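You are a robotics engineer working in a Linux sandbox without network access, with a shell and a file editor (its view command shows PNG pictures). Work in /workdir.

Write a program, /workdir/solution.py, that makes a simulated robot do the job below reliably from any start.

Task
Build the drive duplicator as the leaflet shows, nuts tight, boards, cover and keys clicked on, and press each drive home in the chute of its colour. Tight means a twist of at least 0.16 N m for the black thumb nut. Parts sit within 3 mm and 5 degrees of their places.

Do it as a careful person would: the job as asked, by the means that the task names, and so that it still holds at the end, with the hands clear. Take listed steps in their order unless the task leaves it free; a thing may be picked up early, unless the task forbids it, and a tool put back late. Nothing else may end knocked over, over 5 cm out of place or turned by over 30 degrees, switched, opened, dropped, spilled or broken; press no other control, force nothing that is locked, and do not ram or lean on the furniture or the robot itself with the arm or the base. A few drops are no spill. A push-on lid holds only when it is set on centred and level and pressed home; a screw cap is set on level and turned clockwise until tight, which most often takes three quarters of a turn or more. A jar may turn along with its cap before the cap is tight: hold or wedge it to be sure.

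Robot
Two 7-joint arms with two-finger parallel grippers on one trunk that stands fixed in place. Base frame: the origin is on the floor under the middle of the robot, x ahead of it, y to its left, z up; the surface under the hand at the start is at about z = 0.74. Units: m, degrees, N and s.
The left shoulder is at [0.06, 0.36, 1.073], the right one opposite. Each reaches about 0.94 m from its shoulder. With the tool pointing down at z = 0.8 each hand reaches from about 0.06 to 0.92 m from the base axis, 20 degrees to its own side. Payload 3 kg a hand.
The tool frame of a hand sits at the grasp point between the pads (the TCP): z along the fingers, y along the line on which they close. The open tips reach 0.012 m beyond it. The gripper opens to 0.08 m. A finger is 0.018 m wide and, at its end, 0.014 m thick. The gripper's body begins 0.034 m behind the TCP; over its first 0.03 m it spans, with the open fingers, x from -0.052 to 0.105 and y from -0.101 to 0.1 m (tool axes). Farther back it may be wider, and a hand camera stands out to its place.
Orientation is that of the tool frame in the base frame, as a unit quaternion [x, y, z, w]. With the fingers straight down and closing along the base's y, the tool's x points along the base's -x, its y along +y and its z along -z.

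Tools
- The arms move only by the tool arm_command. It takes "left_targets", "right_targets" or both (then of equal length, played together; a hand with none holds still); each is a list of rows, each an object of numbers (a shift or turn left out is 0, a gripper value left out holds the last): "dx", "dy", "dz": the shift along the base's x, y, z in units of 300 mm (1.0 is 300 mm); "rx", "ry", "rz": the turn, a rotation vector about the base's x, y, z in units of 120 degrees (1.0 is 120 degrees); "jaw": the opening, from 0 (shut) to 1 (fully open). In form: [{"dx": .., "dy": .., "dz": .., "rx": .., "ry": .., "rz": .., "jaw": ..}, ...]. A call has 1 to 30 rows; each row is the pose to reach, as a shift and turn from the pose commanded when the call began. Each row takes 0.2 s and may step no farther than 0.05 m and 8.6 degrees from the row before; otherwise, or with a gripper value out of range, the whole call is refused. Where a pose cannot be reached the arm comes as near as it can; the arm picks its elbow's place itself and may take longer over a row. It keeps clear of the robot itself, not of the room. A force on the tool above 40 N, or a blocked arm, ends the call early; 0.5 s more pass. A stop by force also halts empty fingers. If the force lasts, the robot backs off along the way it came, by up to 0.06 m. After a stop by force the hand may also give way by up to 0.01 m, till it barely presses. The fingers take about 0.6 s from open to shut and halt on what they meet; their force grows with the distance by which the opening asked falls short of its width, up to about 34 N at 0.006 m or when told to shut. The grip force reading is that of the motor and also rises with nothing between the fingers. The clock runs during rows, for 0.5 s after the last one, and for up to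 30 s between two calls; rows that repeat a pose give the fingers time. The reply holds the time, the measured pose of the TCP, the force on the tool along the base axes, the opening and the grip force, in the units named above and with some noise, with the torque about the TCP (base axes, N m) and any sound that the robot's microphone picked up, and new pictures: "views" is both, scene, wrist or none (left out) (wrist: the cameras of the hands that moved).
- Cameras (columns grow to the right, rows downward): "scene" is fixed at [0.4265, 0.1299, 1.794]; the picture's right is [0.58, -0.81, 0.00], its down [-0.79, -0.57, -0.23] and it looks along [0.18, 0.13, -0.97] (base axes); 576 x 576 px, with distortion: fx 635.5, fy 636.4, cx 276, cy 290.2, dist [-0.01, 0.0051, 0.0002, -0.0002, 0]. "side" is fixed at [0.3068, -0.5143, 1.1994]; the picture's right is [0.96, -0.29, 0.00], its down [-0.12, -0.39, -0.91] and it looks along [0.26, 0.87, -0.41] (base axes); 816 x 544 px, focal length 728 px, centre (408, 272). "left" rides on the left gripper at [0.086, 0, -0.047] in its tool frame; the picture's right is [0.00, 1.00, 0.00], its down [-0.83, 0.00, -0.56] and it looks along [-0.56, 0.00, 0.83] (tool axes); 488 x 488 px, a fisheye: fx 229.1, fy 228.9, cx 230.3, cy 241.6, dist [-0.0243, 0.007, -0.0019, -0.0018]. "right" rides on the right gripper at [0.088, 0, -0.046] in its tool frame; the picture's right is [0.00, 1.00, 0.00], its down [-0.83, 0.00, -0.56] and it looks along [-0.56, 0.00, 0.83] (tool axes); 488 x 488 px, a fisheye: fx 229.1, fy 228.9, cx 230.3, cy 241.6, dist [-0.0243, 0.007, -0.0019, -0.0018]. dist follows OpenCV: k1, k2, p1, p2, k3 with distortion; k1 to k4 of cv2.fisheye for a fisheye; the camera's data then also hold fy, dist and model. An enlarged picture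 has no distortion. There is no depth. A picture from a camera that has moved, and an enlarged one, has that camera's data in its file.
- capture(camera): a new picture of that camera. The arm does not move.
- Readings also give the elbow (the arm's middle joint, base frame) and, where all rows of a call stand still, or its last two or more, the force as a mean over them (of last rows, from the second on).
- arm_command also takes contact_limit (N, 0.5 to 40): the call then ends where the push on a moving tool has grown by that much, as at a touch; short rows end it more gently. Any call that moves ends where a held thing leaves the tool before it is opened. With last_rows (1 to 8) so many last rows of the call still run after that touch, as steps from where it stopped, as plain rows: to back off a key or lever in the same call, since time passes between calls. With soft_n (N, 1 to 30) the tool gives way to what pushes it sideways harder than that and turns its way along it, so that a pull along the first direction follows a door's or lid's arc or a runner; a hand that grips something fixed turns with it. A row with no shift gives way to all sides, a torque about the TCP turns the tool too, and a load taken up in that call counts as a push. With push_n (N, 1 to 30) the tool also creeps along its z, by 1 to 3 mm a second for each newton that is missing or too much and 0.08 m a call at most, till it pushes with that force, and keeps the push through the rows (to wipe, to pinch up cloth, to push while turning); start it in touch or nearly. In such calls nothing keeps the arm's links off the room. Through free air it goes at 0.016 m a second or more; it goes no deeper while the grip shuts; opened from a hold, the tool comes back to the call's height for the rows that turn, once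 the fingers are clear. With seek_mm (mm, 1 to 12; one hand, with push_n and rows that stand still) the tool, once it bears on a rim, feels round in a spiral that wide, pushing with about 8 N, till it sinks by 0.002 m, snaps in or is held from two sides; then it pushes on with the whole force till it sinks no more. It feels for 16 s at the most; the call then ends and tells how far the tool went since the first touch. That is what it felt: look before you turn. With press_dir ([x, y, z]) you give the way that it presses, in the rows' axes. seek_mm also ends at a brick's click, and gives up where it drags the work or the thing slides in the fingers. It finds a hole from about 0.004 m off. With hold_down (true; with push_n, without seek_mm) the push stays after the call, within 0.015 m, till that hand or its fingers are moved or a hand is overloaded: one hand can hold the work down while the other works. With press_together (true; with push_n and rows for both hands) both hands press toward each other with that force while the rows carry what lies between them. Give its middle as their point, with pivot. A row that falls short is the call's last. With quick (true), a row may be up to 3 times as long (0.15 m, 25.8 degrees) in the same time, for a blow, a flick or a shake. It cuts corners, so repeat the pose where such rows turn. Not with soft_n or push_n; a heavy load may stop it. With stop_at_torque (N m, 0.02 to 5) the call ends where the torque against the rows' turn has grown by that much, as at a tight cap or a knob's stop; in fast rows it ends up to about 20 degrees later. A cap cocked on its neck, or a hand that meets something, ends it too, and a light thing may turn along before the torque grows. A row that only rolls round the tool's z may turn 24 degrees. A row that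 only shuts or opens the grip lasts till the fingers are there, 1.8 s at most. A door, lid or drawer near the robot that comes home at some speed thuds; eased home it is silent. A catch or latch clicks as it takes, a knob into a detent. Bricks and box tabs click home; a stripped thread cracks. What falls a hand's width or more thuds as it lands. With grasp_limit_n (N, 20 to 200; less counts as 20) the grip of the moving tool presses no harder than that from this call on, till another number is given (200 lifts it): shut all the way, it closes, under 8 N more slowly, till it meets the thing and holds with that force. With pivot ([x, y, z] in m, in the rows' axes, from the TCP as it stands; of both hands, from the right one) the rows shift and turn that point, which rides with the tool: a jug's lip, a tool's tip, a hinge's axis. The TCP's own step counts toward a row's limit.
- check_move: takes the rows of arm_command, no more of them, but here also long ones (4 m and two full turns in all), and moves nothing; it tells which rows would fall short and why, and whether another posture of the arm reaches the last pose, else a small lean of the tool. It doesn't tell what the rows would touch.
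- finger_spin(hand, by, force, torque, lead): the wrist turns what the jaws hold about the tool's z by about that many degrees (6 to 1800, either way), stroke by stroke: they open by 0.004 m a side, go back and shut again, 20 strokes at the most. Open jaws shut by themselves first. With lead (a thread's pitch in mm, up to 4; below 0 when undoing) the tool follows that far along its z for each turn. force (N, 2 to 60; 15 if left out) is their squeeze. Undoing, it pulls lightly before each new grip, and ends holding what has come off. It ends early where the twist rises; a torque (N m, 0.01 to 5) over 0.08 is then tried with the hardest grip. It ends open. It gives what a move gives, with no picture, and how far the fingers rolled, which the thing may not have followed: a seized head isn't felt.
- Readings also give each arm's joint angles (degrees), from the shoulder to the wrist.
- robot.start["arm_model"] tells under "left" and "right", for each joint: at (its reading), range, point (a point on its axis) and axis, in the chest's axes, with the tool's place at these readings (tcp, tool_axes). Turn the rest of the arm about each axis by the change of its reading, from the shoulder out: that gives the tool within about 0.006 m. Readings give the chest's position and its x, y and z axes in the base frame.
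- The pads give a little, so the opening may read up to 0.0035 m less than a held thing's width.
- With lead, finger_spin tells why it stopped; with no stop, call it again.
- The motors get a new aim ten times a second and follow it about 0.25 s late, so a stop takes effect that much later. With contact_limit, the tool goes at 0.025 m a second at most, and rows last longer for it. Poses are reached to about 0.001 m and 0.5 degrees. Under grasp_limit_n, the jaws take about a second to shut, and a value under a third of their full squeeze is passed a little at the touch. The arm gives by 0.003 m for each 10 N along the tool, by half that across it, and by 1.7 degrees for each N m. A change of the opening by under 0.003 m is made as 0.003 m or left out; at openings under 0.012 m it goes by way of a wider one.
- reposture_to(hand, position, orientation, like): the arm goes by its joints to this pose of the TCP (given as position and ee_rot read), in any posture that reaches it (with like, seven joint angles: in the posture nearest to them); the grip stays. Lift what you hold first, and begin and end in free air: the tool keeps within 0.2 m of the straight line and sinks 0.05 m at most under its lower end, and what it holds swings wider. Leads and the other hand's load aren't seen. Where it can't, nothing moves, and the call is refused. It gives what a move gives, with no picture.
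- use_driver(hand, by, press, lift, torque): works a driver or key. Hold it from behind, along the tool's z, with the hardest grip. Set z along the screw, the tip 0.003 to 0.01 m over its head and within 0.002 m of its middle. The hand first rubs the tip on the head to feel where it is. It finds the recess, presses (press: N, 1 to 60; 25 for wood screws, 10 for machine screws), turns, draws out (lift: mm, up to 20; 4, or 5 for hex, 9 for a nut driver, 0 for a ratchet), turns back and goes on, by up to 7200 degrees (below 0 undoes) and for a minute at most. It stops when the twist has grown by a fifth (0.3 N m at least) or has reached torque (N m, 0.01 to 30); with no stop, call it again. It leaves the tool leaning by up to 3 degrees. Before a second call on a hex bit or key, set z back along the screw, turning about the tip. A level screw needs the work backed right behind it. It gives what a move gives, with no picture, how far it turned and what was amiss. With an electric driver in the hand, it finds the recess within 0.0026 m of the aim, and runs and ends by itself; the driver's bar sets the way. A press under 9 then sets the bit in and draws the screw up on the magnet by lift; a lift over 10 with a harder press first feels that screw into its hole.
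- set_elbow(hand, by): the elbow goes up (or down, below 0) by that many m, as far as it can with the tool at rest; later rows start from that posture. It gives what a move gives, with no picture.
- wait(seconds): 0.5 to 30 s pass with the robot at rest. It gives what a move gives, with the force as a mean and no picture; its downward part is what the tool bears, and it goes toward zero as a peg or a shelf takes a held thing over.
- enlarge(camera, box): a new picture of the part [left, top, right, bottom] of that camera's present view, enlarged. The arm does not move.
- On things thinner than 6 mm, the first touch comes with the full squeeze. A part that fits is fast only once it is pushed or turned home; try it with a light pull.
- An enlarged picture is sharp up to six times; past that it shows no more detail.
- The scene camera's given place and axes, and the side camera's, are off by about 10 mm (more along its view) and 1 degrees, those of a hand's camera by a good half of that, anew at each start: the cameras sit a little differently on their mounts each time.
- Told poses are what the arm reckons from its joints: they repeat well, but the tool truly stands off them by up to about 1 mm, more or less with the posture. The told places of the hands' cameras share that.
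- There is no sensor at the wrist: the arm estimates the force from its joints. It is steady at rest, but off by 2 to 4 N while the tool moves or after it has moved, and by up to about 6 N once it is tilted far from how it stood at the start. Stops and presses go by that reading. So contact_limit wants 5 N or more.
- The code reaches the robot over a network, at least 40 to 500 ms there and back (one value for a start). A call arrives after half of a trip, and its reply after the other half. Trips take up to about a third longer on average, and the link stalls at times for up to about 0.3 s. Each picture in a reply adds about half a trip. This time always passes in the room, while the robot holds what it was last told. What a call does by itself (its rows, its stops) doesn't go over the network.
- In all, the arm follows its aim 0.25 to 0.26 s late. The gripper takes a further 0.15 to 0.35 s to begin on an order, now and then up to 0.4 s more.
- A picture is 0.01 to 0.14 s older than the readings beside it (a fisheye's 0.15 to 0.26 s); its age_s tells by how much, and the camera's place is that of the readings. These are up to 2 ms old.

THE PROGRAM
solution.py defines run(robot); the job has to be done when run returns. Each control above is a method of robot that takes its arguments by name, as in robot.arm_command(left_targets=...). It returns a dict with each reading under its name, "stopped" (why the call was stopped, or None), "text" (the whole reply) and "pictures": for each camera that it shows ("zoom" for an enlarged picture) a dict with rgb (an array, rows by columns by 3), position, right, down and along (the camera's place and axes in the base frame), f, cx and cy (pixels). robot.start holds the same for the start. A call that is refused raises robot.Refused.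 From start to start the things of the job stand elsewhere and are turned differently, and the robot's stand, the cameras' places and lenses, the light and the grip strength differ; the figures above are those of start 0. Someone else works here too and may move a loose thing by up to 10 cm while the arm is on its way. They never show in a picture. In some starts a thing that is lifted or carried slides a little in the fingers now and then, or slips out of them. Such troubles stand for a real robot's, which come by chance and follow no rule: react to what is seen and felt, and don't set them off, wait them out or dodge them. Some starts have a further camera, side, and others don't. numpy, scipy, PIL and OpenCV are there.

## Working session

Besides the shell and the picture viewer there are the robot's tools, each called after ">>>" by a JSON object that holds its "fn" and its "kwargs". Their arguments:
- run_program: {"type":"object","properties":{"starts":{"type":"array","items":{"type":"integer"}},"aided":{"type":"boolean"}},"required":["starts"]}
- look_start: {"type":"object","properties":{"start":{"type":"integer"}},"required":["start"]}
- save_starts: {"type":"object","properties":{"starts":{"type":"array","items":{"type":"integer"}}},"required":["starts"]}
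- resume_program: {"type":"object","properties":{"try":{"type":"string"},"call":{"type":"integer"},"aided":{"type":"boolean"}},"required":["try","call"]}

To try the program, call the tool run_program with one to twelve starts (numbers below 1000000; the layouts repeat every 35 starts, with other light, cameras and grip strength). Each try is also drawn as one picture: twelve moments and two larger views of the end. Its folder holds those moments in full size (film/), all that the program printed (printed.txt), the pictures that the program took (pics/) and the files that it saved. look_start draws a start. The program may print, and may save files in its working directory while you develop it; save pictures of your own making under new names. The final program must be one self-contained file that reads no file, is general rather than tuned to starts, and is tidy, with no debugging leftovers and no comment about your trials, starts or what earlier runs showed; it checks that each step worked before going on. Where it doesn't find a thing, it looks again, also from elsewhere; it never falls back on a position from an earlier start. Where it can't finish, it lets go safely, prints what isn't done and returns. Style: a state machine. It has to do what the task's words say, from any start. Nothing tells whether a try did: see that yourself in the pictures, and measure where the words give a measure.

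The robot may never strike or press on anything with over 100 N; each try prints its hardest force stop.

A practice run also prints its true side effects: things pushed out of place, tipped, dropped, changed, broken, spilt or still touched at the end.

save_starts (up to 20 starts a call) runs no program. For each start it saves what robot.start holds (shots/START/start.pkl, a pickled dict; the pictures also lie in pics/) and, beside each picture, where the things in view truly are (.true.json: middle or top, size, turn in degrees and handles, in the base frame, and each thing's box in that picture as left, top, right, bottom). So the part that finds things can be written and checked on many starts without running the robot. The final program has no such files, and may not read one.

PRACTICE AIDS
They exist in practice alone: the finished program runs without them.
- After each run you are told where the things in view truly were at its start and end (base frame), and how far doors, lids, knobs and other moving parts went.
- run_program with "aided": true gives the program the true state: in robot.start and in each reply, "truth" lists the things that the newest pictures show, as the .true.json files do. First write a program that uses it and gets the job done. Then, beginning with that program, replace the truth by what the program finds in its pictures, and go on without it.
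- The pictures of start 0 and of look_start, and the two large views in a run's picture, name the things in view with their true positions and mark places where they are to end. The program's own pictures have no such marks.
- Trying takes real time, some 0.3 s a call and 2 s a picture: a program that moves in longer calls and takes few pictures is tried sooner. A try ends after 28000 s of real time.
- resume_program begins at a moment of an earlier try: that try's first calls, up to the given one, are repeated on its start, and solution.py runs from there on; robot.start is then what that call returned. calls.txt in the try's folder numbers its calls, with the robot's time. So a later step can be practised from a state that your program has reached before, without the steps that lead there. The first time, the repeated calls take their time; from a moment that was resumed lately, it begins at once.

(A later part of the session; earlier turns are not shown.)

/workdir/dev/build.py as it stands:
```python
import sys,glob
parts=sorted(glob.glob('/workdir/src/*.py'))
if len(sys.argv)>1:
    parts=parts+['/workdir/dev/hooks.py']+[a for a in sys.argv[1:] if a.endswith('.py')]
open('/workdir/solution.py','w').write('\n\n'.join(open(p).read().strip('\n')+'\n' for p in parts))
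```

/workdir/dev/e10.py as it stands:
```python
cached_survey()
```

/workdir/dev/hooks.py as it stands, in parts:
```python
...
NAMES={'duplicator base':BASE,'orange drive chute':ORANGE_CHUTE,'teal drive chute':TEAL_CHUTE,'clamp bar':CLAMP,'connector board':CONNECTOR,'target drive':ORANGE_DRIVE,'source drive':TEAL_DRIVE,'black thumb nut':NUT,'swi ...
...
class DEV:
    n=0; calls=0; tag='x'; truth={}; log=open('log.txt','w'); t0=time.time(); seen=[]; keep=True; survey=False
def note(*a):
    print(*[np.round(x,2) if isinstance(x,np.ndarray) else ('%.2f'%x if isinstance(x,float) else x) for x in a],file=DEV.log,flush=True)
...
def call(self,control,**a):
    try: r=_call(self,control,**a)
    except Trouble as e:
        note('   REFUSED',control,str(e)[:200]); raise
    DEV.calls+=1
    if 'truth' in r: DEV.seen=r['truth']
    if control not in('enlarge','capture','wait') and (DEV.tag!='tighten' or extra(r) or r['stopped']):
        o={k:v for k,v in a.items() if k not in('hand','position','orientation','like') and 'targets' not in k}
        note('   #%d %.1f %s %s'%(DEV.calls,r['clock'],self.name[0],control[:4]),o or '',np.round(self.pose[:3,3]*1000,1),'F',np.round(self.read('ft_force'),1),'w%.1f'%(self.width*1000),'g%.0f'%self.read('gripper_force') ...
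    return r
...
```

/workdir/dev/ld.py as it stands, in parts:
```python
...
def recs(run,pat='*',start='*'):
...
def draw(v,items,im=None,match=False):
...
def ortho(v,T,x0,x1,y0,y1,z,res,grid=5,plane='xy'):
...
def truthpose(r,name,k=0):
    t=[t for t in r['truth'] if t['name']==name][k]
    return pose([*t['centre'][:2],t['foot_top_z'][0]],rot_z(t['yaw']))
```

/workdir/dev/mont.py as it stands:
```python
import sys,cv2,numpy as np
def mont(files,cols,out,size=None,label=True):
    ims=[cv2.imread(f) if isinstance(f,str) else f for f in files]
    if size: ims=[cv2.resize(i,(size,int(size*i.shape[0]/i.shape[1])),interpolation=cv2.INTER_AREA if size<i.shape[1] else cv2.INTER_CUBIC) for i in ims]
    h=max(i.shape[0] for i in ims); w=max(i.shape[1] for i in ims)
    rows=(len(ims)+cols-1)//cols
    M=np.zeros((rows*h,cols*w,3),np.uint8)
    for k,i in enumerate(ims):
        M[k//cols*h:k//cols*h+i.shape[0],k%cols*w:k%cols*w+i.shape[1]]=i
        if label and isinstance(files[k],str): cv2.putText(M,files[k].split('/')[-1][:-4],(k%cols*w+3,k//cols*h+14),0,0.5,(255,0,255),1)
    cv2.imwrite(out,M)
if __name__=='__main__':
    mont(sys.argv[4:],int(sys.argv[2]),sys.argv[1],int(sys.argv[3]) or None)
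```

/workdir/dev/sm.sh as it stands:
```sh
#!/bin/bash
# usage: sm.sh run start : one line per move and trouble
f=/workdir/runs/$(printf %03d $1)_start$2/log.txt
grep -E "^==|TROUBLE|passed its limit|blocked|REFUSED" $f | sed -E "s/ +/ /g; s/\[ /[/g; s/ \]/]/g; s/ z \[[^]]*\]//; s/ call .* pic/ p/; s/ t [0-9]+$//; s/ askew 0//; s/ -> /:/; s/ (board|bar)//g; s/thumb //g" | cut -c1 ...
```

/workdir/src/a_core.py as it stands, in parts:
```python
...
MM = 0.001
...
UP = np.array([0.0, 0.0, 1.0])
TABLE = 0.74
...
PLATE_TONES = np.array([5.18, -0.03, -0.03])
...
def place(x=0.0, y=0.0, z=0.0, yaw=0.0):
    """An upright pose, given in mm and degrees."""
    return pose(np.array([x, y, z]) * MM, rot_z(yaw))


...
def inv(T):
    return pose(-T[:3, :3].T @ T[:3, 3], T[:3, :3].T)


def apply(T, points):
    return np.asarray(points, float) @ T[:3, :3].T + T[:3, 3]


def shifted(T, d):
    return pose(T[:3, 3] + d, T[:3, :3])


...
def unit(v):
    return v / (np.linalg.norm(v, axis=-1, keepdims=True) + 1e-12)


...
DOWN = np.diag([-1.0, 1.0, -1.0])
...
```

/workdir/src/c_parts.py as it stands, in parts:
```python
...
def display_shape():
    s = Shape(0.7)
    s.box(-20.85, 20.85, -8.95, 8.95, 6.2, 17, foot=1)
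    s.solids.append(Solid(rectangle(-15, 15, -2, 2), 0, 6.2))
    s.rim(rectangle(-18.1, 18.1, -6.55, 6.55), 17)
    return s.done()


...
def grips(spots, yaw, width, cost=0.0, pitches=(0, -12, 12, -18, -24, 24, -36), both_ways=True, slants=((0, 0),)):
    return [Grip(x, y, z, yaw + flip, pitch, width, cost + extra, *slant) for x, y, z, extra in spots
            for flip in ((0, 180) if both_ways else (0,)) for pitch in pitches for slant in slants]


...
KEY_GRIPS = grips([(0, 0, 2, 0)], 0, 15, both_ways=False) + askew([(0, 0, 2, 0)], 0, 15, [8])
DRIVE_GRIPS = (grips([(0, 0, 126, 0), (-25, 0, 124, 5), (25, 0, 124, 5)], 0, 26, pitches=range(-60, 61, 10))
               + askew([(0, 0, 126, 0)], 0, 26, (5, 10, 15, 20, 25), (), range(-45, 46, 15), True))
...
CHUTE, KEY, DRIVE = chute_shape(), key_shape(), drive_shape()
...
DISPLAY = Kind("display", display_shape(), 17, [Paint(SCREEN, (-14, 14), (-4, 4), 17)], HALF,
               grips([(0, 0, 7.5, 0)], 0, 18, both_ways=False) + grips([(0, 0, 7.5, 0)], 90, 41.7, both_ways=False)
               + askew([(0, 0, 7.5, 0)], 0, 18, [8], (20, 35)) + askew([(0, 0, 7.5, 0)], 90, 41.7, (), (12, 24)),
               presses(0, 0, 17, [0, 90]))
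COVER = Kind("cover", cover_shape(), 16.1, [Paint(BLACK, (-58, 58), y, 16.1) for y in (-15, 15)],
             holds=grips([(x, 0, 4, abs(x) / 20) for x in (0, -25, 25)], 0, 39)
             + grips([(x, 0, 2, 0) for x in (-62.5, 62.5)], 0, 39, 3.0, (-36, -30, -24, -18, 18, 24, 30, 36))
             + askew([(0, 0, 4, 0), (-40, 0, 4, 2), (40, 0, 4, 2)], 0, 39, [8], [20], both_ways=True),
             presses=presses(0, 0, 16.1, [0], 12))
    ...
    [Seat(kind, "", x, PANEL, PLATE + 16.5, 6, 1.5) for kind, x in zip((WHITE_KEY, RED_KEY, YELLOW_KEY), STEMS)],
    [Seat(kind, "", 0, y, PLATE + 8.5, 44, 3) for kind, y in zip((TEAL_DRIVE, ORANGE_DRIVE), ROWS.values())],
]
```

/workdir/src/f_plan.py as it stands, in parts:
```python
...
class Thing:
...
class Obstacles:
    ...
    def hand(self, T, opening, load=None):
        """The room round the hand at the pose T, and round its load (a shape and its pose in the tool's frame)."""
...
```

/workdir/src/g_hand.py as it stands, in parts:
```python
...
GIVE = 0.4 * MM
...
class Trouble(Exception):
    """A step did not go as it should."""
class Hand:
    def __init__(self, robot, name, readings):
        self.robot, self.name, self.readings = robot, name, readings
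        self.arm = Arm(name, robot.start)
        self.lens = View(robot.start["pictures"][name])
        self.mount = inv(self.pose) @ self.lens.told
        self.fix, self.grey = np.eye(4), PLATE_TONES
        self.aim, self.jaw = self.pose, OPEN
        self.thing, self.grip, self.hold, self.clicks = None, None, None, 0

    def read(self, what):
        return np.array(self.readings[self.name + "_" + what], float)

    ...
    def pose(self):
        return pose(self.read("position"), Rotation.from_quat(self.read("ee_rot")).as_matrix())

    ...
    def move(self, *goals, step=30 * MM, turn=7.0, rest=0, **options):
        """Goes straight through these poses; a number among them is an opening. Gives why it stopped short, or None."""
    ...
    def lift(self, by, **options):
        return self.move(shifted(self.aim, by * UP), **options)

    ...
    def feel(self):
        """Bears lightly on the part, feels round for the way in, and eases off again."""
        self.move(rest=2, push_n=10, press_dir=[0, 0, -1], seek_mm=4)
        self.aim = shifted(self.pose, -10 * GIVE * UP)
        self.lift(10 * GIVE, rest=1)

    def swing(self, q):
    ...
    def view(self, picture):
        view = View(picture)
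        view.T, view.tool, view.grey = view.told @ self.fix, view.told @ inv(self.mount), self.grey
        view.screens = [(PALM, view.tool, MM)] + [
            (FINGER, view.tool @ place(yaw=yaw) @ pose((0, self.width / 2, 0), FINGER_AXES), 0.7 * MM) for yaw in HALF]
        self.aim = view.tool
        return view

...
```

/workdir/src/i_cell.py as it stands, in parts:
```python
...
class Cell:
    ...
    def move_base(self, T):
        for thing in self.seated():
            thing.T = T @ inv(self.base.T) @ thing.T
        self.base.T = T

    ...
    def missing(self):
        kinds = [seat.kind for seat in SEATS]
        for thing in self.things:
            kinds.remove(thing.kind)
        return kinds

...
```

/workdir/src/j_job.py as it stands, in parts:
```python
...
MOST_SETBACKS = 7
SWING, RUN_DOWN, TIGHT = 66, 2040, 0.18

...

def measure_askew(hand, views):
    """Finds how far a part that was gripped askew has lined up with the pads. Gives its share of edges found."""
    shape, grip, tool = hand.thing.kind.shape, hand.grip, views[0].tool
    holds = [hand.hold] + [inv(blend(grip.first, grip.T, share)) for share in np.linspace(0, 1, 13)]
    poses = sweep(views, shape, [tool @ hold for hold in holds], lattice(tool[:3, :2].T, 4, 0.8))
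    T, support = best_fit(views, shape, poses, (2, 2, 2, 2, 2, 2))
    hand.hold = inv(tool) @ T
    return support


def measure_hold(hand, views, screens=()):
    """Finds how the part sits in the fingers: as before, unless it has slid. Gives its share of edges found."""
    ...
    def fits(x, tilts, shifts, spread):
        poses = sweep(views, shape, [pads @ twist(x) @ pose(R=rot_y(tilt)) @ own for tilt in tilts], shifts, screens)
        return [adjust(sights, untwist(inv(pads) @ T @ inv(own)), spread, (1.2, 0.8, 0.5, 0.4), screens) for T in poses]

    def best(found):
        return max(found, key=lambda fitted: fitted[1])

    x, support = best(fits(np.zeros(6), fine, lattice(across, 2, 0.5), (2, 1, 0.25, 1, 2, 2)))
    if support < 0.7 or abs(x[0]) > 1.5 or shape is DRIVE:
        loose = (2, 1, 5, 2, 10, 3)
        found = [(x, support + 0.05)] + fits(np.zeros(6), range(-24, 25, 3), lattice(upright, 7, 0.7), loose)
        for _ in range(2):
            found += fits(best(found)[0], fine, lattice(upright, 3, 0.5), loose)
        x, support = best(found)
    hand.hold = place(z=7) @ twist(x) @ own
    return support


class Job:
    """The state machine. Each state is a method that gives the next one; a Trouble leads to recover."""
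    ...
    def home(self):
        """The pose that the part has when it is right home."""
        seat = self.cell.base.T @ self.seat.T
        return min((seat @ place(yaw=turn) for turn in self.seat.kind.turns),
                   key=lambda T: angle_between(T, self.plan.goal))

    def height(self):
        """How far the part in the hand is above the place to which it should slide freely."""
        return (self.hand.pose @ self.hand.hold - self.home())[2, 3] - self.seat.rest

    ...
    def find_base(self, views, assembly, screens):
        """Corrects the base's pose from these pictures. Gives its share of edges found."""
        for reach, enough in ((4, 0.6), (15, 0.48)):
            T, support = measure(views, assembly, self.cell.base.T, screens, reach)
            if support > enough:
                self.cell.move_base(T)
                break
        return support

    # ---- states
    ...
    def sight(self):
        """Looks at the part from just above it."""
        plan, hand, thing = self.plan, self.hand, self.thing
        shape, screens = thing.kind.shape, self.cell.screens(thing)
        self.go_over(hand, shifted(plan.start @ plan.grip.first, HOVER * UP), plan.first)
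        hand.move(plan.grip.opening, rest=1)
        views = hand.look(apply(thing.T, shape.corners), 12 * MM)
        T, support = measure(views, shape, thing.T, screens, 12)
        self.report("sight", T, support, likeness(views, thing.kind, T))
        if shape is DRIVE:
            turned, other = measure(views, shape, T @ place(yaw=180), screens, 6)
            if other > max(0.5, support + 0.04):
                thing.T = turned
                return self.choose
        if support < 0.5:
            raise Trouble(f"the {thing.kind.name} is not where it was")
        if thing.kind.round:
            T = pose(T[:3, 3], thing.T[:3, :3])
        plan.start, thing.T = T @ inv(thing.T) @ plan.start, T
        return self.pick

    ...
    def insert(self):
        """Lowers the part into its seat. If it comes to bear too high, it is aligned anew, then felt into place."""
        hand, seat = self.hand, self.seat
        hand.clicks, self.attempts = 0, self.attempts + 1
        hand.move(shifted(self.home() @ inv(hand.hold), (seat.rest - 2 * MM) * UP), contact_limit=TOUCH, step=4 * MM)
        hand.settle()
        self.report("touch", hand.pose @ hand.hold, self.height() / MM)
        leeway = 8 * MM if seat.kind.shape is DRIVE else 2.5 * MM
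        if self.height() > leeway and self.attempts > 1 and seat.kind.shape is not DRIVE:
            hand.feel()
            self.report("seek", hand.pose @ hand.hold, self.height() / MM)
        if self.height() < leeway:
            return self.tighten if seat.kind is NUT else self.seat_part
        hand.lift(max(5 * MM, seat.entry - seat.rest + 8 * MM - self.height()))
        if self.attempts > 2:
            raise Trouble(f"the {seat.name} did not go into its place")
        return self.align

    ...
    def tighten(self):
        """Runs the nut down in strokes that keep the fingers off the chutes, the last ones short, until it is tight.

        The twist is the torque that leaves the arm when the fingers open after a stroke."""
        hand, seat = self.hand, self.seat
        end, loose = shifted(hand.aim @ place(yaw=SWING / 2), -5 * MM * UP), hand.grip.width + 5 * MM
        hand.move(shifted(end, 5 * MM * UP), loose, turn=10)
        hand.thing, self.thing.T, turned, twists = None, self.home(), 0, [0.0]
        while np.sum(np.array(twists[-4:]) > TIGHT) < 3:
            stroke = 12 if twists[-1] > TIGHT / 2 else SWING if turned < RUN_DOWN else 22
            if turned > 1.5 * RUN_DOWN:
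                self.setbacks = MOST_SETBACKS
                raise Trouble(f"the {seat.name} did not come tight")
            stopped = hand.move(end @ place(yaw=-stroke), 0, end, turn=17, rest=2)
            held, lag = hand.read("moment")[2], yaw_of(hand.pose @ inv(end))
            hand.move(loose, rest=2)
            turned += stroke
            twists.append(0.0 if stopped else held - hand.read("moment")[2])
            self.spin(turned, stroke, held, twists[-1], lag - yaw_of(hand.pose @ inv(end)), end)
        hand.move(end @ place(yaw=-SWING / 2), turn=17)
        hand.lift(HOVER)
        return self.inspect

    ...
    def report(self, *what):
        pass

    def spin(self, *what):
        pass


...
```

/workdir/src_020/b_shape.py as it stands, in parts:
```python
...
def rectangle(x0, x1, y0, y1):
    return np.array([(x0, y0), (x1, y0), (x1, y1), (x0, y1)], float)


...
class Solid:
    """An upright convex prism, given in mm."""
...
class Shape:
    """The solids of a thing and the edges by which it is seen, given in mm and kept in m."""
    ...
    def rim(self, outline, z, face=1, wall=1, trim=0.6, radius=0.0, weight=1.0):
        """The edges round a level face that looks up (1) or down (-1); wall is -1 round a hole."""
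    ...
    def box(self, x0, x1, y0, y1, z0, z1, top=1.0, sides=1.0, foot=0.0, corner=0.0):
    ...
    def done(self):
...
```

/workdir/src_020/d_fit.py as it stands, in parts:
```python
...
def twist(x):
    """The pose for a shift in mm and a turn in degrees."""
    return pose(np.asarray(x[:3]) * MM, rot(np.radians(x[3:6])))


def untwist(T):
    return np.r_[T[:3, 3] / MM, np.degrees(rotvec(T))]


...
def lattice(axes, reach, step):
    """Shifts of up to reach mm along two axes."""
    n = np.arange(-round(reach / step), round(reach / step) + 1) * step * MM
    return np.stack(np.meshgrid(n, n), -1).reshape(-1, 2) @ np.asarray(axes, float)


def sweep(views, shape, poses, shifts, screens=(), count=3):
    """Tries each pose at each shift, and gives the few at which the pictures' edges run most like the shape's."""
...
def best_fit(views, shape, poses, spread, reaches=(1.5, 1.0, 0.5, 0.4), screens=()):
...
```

View /workdir/v/a.png

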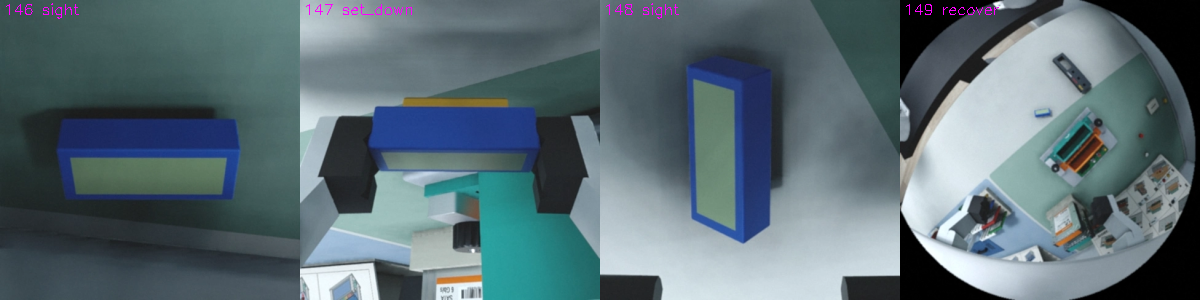

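```bash
cd /workdir && cat > dev/t1.py <<'E'
exec(open('/workdir/dev/ld.py').read())
r=[r for r in recs(21,'set_down',3) if r['n']==147][0]; v=r['v']
s=Shape(0.5); s.box(-20.85,20.85,-8.95,8.95,6.2,17,sides=0.5); s.rim(rectangle(-18.1,18.1,-6.55,6.55),17); s.done()
T0=truthpose(r,'display module')
T,sup=best_fit([v],s,sweep([v],s,[T0],lattice(v.T[:3,:2].T,4,0.4)),(3,3,3,0.2,0.2,1))
print(sup,untwist(inv(T0)@T)); side=np.sign(apply(inv(T),v.T[:3,3])[1]); print(apply(inv(T),v.T[:3,3]))
a=ortho(v,T,-25,25,-3,20,8.95*side,0.08,grid=2,plane='xz'); b=ortho(v,T,-25,25,-3,20,2.5*side,0.08,grid=2,plane='xz')
cv2.imwrite('v/a.png',np.vstack([a,b]))
E
python3 dev/t1.py
```

```text
0.9782533428572506 [ 1.487 -0.442  0.322  0.06  -0.181 -0.525]
[0.001 0.098 0.048]
```

View /workdir/v/a.png

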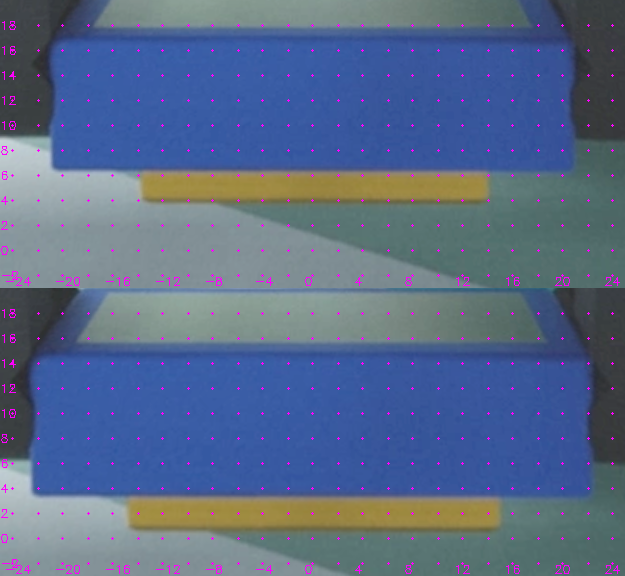

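```bash
cd /workdir && cat > dev/t2.py <<'E'
exec(open('/workdir/dev/ld.py').read())
r=[r for r in recs(21,'set_down',3) if r['n']==147][0]; v=r['v']
g=[g for g in DISPLAY.grips if abs(g.width-0.0417)<1e-4 and not g.askew and abs(g.T[1,2]-0.21)<0.01][0]
class H: pass
h=H(); h.thing=Thing(DISPLAY,None); h.hold=inv(g.T); h.grip=g
_adj=adjust
def adjust(s,x,sp,re,sc=()):
    y,sup=_adj(s,x,sp,re,sc); print(np.round(x,1),'->',np.round(y,1),round(sup,2)); return y,sup
print(measure_hold(h,[v]))
im=draw(v,[(DISPLAY.shape,v.tool@inv(g.T))]); im2=draw(v,[(DISPLAY.shape,v.tool@h.hold)])
cv2.imwrite('v/a.png',np.hstack([im,im2])[100:400])
E
python3 dev/t2.py
```

```text
[-2.   0.5 -0.   0.  -0.   0. ] -> [-1.4  0.5 -0.1 -0.3  0.8  0.2] 0.92
[-2.   0.5 -0.   0.   3.   0. ] -> [-1.9  0.2 -0.2  0.1  2.9  1. ] 0.62
[-2.   0.5 -0.   0.  -3.   0. ] -> [-1.3  0.3 -0.4 -0.1 -2.3  0.5] 0.8
0.9179250250097181
```

View /workdir/v/a.png

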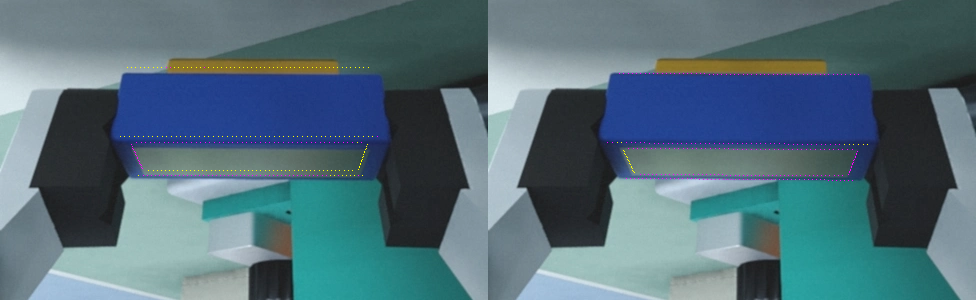

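```bash
cd /workdir
python3 - <<'E'
import re
def sub(f,a,b):
    s=open(f).read(); assert s.count(a)==1,(f,a,s.count(a)); open(f,'w').write(s.replace(a,b))
sub('src/g_hand.py','''        self.aim = shifted(self.pose, -10 * GIVE * UP)
        self.lift(10 * GIVE, rest=1)
''','''        self.lift(0, rest=1)
''')
sub('src/c_parts.py','''    s.solids.append(Solid(rectangle(-15, 15, -2, 2), 0, 6.2))
''','''    s.box(-15, 15, -1.8, 1.8, 0, 6.2, top=0, foot=1)
''')
sub('src/c_parts.py','''grips([(0, 0, 126, 0), (-25, 0, 124, 5), (25, 0, 124, 5)], 0, 26''','''grips([(0, 0, 126, 0), (0, 0, 132, 2), (-25, 0, 126, 5), (25, 0, 126, 5)], 0, 26''')
sub('src/c_parts.py','PLATE + 8.5, 44, 3)','PLATE + 8.5, 44, 6)')
E
cat dev/feas2.py; OMP_NUM_THREADS=1 timeout 560 python3 dev/feas2.py 2 4 2>&1 | tail -8 | cut -c1-300
```

```text
exec(open('/workdir/dev/ld.py').read())
exec(open('/workdir/dev/truth.py').read())
import time
NAMES={'duplicator base':BASE,'orange drive chute':ORANGE_CHUTE,'teal drive chute':TEAL_CHUTE,'clamp bar':CLAMP,'connector board':CONNECTOR,'target drive':ORANGE_DRIVE,'source drive':TEAL_DRIVE,'black thumb nut':NUT,'switch board':SWITCH,'display module':DISPLAY,'switch cover':COVER,'white key cap':WHITE_KEY,'red key cap':RED_KEY,'yellow key cap':YELLOW_KEY}
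class Fake:
    class Refused(Exception): pass
    def __init__(s,n): s.start=pickle.load(open(f'/workdir/shots/{n}/start.pkl','rb'))
def make(n):
    cell=Cell(Fake(n))
    th=[Thing(NAMES[t['name']],pose([*t['centre'][:2],t['foot_top_z'][0]],rot_z(t['yaw']))) for t in truth(n) if t['name'] in NAMES]
    cell.base=[t for t in th if t.kind is BASE][0]; cell.things=[t for t in th if t.kind is not BASE]
    cell.surveyed=True
    ymax=max(apply(t.T,t.kind.shape.corners)[:,1].max() for t in th)
    cell.wall=min(w for w in (.52,.572,.622,.672,9) if w>ymax)+.028
    cell.clutter=np.vstack([apply(t.T,RACK.skin()) for t in cell.things if t.kind.shape is DRIVE])
    import hashlib,os
    st=cell.hands[0].robot.start
    f='/workdir/dev/cache/%s.pkl'%hashlib.md5(repr(np.round(np.r_[st['left_position'],st['right_position'],st['pictures']['scene']['position']],3).tolist()).encode()).hexdigest()[:10]
    if os.path.exists(f):
        C=pickle.load(open(f,'rb')); K={k.name:k for k in NAMES.values()}; est=[Thing(K[n],T) for n,T in C['things']]
        for t in th:
            c=[e for e in est if e.kind is t.kind]
            if not c: print('   survey missed',t.kind.name); continue
            e=min(c,key=lambda e:np.linalg.norm(e.T[:3,3]-t.T[:3,3]))
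            if not alike(t.kind,e.T,t.T,5*MM,4): print('   survey off',t.kind.name,(e.T[:3,3]-t.T[:3,3])*1e3,yaw_of(e.T)-yaw_of(t.T))
        cell.base,*cell.things=est; cell.clutter,cell.wall=C['clutter'],C['wall']; cell.cached=True
        if cell.missing(): print('   missing',[k.name for k in cell.missing()])
    return cell
def why(cell,th,T,rise,picking):
    res=[]
    for a in cell.approaches(th,T,rise,picking):
        for i,g in enumerate(a.grips):
            for j in range(len(a.places)):
                if a.costs[i,j]<np.inf:
                    c,X=a.hand.arm.spheres(a.postures[i,j]); o=a.obstacles
                    l=o.links(c[0]); h=min(o.hand(shifted(X[0],u*rise*UP),g.opening if picking else g.width+RELEASE) for u in (0,.15,.4,.7,1))
                    res.append((min(l,h),l,h,a,i,j))
    res.sort(key=lambda r:-r[0])
    print('   ','pick' if picking else 'put',th.kind.name,T[:2,3],'yaw %.0f'%yaw_of(T),'far',[round(float(np.linalg.norm((h.arm.shoulder-T[:3,3])[:2])),3) for h in cell.hands],'n',len(res),'ok',sum(r[0]>LEAST_ROOM for r in res))
    for m,l,h,a,i,j in res[:2]:
        g=a.grips[i]; c,X=a.hand.arm.spheres(a.postures[i,j]); rooms=[]
        for o in cell.things+[cell.base]:
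            ob=Obstacles(apply(o.T,o.kind.shape.skin),0,9); rooms.append((min(ob.links(c[0]),ob.hand(X[0],g.opening)),o.kind.name))
        ob=Obstacles(NO_POINTS,0,cell.wall); rooms.append((min(ob.links(c[0]),ob.hand(X[0],g.opening)),'wall'))
        ob=Obstacles(cell.clutter,0,9); rooms.append((min(ob.links(c[0]),ob.hand(X[0],g.opening)),'rack'))
        print('       %s links %.0f hand %.0f'%(a.hand.name,l*1e3,h*1e3),(g.T[:3,3]/MM).round(0),'w%.0f'%(g.width*1e3),X[0][:3,2].round(2),[(n,round(r*1e3)) for r,n in sorted(rooms)[:2]])
def go(n,verbose=False):
    cell=make(n); out=[]
    for step in LEAFLET:
        seats=[s for s in step if any(t.kind is s.kind and not t.seat for t in cell.things)]
        while seats:
            t0=time.time(); plan,seat=cell.plan(seats)
            if not plan:
                for th in cell.things:
                    if th.kind is seats[0].kind and not th.seat:
                        why(cell,th,th.T,HOVER,True); why(cell,th,shifted(cell.base.T@seats[0].T,seats[0].rest*UP),seats[0].entry-seats[0].rest+10*MM,False)
                out.append('FAIL:'+seats[0].name.replace(' ','_')); s=seats.pop(0)
                c=[t for t in cell.things if t.kind is s.kind and not t.seat]
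                if c: c[0].T,c[0].seat=cell.base.T@s.T,s
                continue
            th=plan.thing
            if verbose: print(th.kind.name,'->',seat.name if seat else 'spot',plan.hand.name,'%.1f'%plan.cost,(plan.grip.T[:3,3]/MM).round(0),plan.grip.T[:3,2].round(2),plan.grip.askew,plan.grip.width,'%.1fs'%(time.time()-t0))
            if plan.cost>6 or not seat: out.append('%s%s:%.0f%s'%('' if seat else '~',th.kind.name.replace(' ','_'),plan.cost,'/%d'%angle_between(plan.grip.T,plan.grip.first) if plan.grip.askew else ''))
            if seat:
                T=cell.base.T@seat.T
                th.T,th.seat=min((T@place(yaw=u) for u in seat.kind.turns),key=lambda T:angle_between(T,plan.goal)),seat; seats.remove(seat)
                if seat.kind.presses:
                    ways=cell.approaches(th,shifted(th.T,seat.rest*UP),20*MM,grips=th.kind.presses)
                    if not cheapest(th,ways,ways): out.append('NOPRESS:'+seat.name.replace(' ','_'))
            else: th.T,th.relays=plan.goal,th.relays+1
    print(n,'base',cell.base.T[:2,3].round(2),'%.0f'%yaw_of(cell.base.T),'wall %.2f'%cell.wall,'*' if hasattr(cell,'cached') else '',' '.join(out),flush=True)
if __name__=='__main__':
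    v=sys.argv[1]=='v'
    for n in sys.argv[1+v:]: go(int(n),v)
   survey off connector board [-265.019  142.833    0.012] -87.36386658075062
   missing ['connector board']
2 base [0.66 0.13] -94 wall 0.55 * FAIL:rear_connector_board ~clamp_bar:11 ~cover:15 cover:8 teal_drive:25/14
4 base [0.61 0.11] -19 wall 0.55 * cover:9 ~teal_drive:15
```

```bash
cd /workdir && python3 - <<'E'
def sub(f,a,b):
    s=open(f).read(); assert s.count(a)==1,(f,a,s.count(a)); open(f,'w').write(s.replace(a,b))
sub('src/g_hand.py','''        """Bears lightly on the part, feels round for the way in, and eases off again."""
        self.move(rest=2, push_n=10, press_dir=[0, 0, -1], seek_mm=4)
        self.lift(0, rest=1)
''','''        """Bears lightly on the part and feels round for the way in."""
        self.move(rest=2, push_n=10, press_dir=[0, 0, -1], seek_mm=4)
''')
sub('src/g_hand.py','''        self.fix, self.grey = np.eye(4), PLATE_TONES
''','''        self.fix, self.grey, self.levels = np.eye(4), PLATE_TONES, [TABLE]
''')
J='src/j_job.py'
sub(J,'SWING, RUN_DOWN, TIGHT = 66, 2040, 0.18','SWING, RUN_DOWN = 66, 2040')
sub(J,'''def measure_askew(''','''def along_sight(view, shape, T, wanted, normal=None):
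    """The pose T, shifted along the line of sight to where it is nearest to the pose wanted (in the direction normal).

    One camera tells a small part's distance only roughly. If T is far from wanted, it stays as it is."""
    middle = apply(T, shape.middle)
    sight, miss = unit(middle - view.T[:3, 3]), apply(wanted, shape.middle) - middle
    normal = sight if normal is None else normal
    shift = sight * (miss @ normal) / (sight @ normal)
    return shifted(T, shift) if np.linalg.norm(shift) < 5 * MM and np.linalg.norm(miss - shift) < 1.5 * MM else T


def measure_askew(''')
sub(J,'''    def best(found):
        return max(found, key=lambda fitted: fitted[1])

    x, support = best(fits(np.zeros(6), fine, lattice(across, 2, 0.5), (2, 1, 0.25, 1, 2, 2)))
    if support < 0.7 or abs(x[0]) > 1.5 or shape is DRIVE:
        loose = (2, 1, 5, 2, 10, 3)
        found = [(x, support + 0.05)] + fits(np.zeros(6), range(-24, 25, 3), lattice(upright, 7, 0.7), loose)
        for _ in range(2):
            found += fits(best(found)[0], fine, lattice(upright, 3, 0.5), loose)
        x, support = best(found)
    hand.hold = place(z=7) @ twist(x) @ own
    return support
''','''    def best(found):
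        return max(found, key=lambda fitted: fitted[1] - np.abs(fitted[0]) @ (0.01, 0.03, 0.015, 0.01, 0.005, 0.01))

    x, support = best(fits(np.zeros(6), fine, lattice(across, 2.5, 0.5), (2, 1, 0.25, 1, 2, 2)))
    if support < 0.75 or abs(x[0]) > 2 or shape is DRIVE:
        loose = (2, 1, 5, 2, 10, 3)
        found = [(x, support + 0.03)] + fits(np.zeros(6), range(-24, 25, 3), lattice(upright, 7, 0.7), loose)
        for _ in range(2):
            found += fits(best(found)[0], fine, lattice(upright, 3, 0.5), loose)
        x, support = best(found)
    hand.hold = inv(tool) @ along_sight(views[0], shape, pads @ twist(x) @ own, pads @ own)
    return support
''')
sub(J,'''                self.cell.move_base(T)
                break
''','''                self.cell.move_base(T)
                self.hand.levels.append(T[2, 3])
                break
''')
sub(J,'''        if thing.kind.round:
            T = pose(T[:3, 3], thing.T[:3, :3])
''','''        if shape is not DRIVE:
            T = along_sight(views[0], shape, T, shifted(T, (np.median(hand.levels) - T[2, 3]) * UP), UP)
        if thing.kind.round:
            T = pose(T[:3, 3], thing.T[:3, :3])
        self.report("level", T)
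''')
sub(J,'''and np.linalg.norm(miss - shift) < 1.5 * MM else T''','''and np.linalg.norm(miss - shift) < leeway else T''')
sub(J,'''    normal = sight if normal is None else normal
''','''    normal, leeway = (sight, 1.5 * MM) if normal is None else (normal, 5 * MM)
''')
sub(J,'''        if self.height() > leeway and self.attempts > 1 and seat.kind.shape is not DRIVE:''',
'''        if self.height() > leeway and seat.kind.shape is not DRIVE and self.attempts > (seat.kind is COVER):''')
s=open(J).read()
a=s.index('        hand.thing, self.thing.T, turned, twists'); b=s.index('        hand.move(end @ place(yaw=-SWING / 2), turn=17)')
s=s[:a]+'''        hand.thing, self.thing.T, turned, twists = None, self.home(), 0, [0.0] * 7
        while np.mean(twists[-3:]) < 0.22 and np.mean(twists[-7:]) < 0.18:
            if turned > 1.3 * RUN_DOWN:
                self.setbacks = MOST_SETBACKS
                raise Trouble(f"the {seat.name} did not come tight")
            stroke, last = (SWING, end) if turned < RUN_DOWN else (36, end @ place(yaw=-7.5 * (len(twists) % 3)))
            stopped = hand.move(last @ place(yaw=-stroke), 0, last, turn=17, rest=2)
            held = hand.read("moment")[2]
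            hand.move(loose, rest=2)
            turned += stroke
            twists.append(0.0 if stopped else held - hand.read("moment")[2])
            self.spin(turned, stroke, held, twists[-1], 0, end)
'''+s[b:]
open(J,'w').write(s)
E
python3 dev/t2.py | tail -1; grep -n "def along_sight" -A12 src/j_job.py
```

```text
0.9071534964450672
17:def along_sight(view, shape, T, wanted, normal=None):
18-    """The pose T, shifted along the line of sight to where it is nearest to the pose wanted (in the direction normal).
19-
20-    One camera tells a small part's distance only roughly. If T is far from wanted, it stays as it is."""
21-    middle = apply(T, shape.middle)
22-    sight, miss = unit(middle - view.T[:3, 3]), apply(wanted, shape.middle) - middle
23-    normal, leeway = (sight, 1.5 * MM) if normal is None else (normal, 5 * MM)
24-    shift = sight * (miss @ normal) / (sight @ normal)
25-    return shifted(T, shift) if np.linalg.norm(shift) < 5 * MM and np.linalg.norm(miss - shift) < leeway else T
26-
27-
28-def measure_askew(hand, views):
29-    """Finds how far a part that was gripped askew has lined up with the pads. Gives its share of edges found."""
```

```bash
cd /workdir && sed -i 's/turned > 1.3 \* RUN_DOWN/turned > 1.4 * RUN_DOWN/' src/j_job.py && cat >> dev/hooks.py <<'E'
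_recover=Job.recover
def recover(self):
    k=self.thing.kind if self.thing else None; DEV.all={}
    try: return _recover(self)
    finally:
        note('!! after recover:',[(t['name'],[round(c*1000) for c in t['centre']],t['yaw'],t['tilt']) for t in DEV.all.values() if NAMES.get(t['name']) is k or t['tilt']>3],'missing',[m.name for m in self.cell.missing()] if self.cell.base else '')
recover.__name__='recover'; Job.recover=recover
E
python3 - <<'E'
s=open('/workdir/dev/hooks.py').read()
s=s.replace("    if 'truth' in r: DEV.seen=r['truth']\n","    if 'truth' in r:\n        DEV.seen=r['truth']; DEV.all.update({(t['name'],round(t['centre'][0]*20),round(t['centre'][1]*20)):t for t in DEV.seen})\n")
s=s.replace("keep=True; survey=False","keep=True; survey=True; all={}")
open('/workdir/dev/hooks.py','w').write(s)
s=open('/workdir/dev/sm.sh').read().replace('^==|TROUBLE','^==|^!!|TROUBLE'); open('/workdir/dev/sm.sh','w').write(s)
E
df -h /workdir | tail -1; du -sh runs; python3 dev/build.py dev/e10.py; python3 -c "import solution"
```

```text
/dev/vda        252G  4.9G   77G   6% /
3.2G	runs
```

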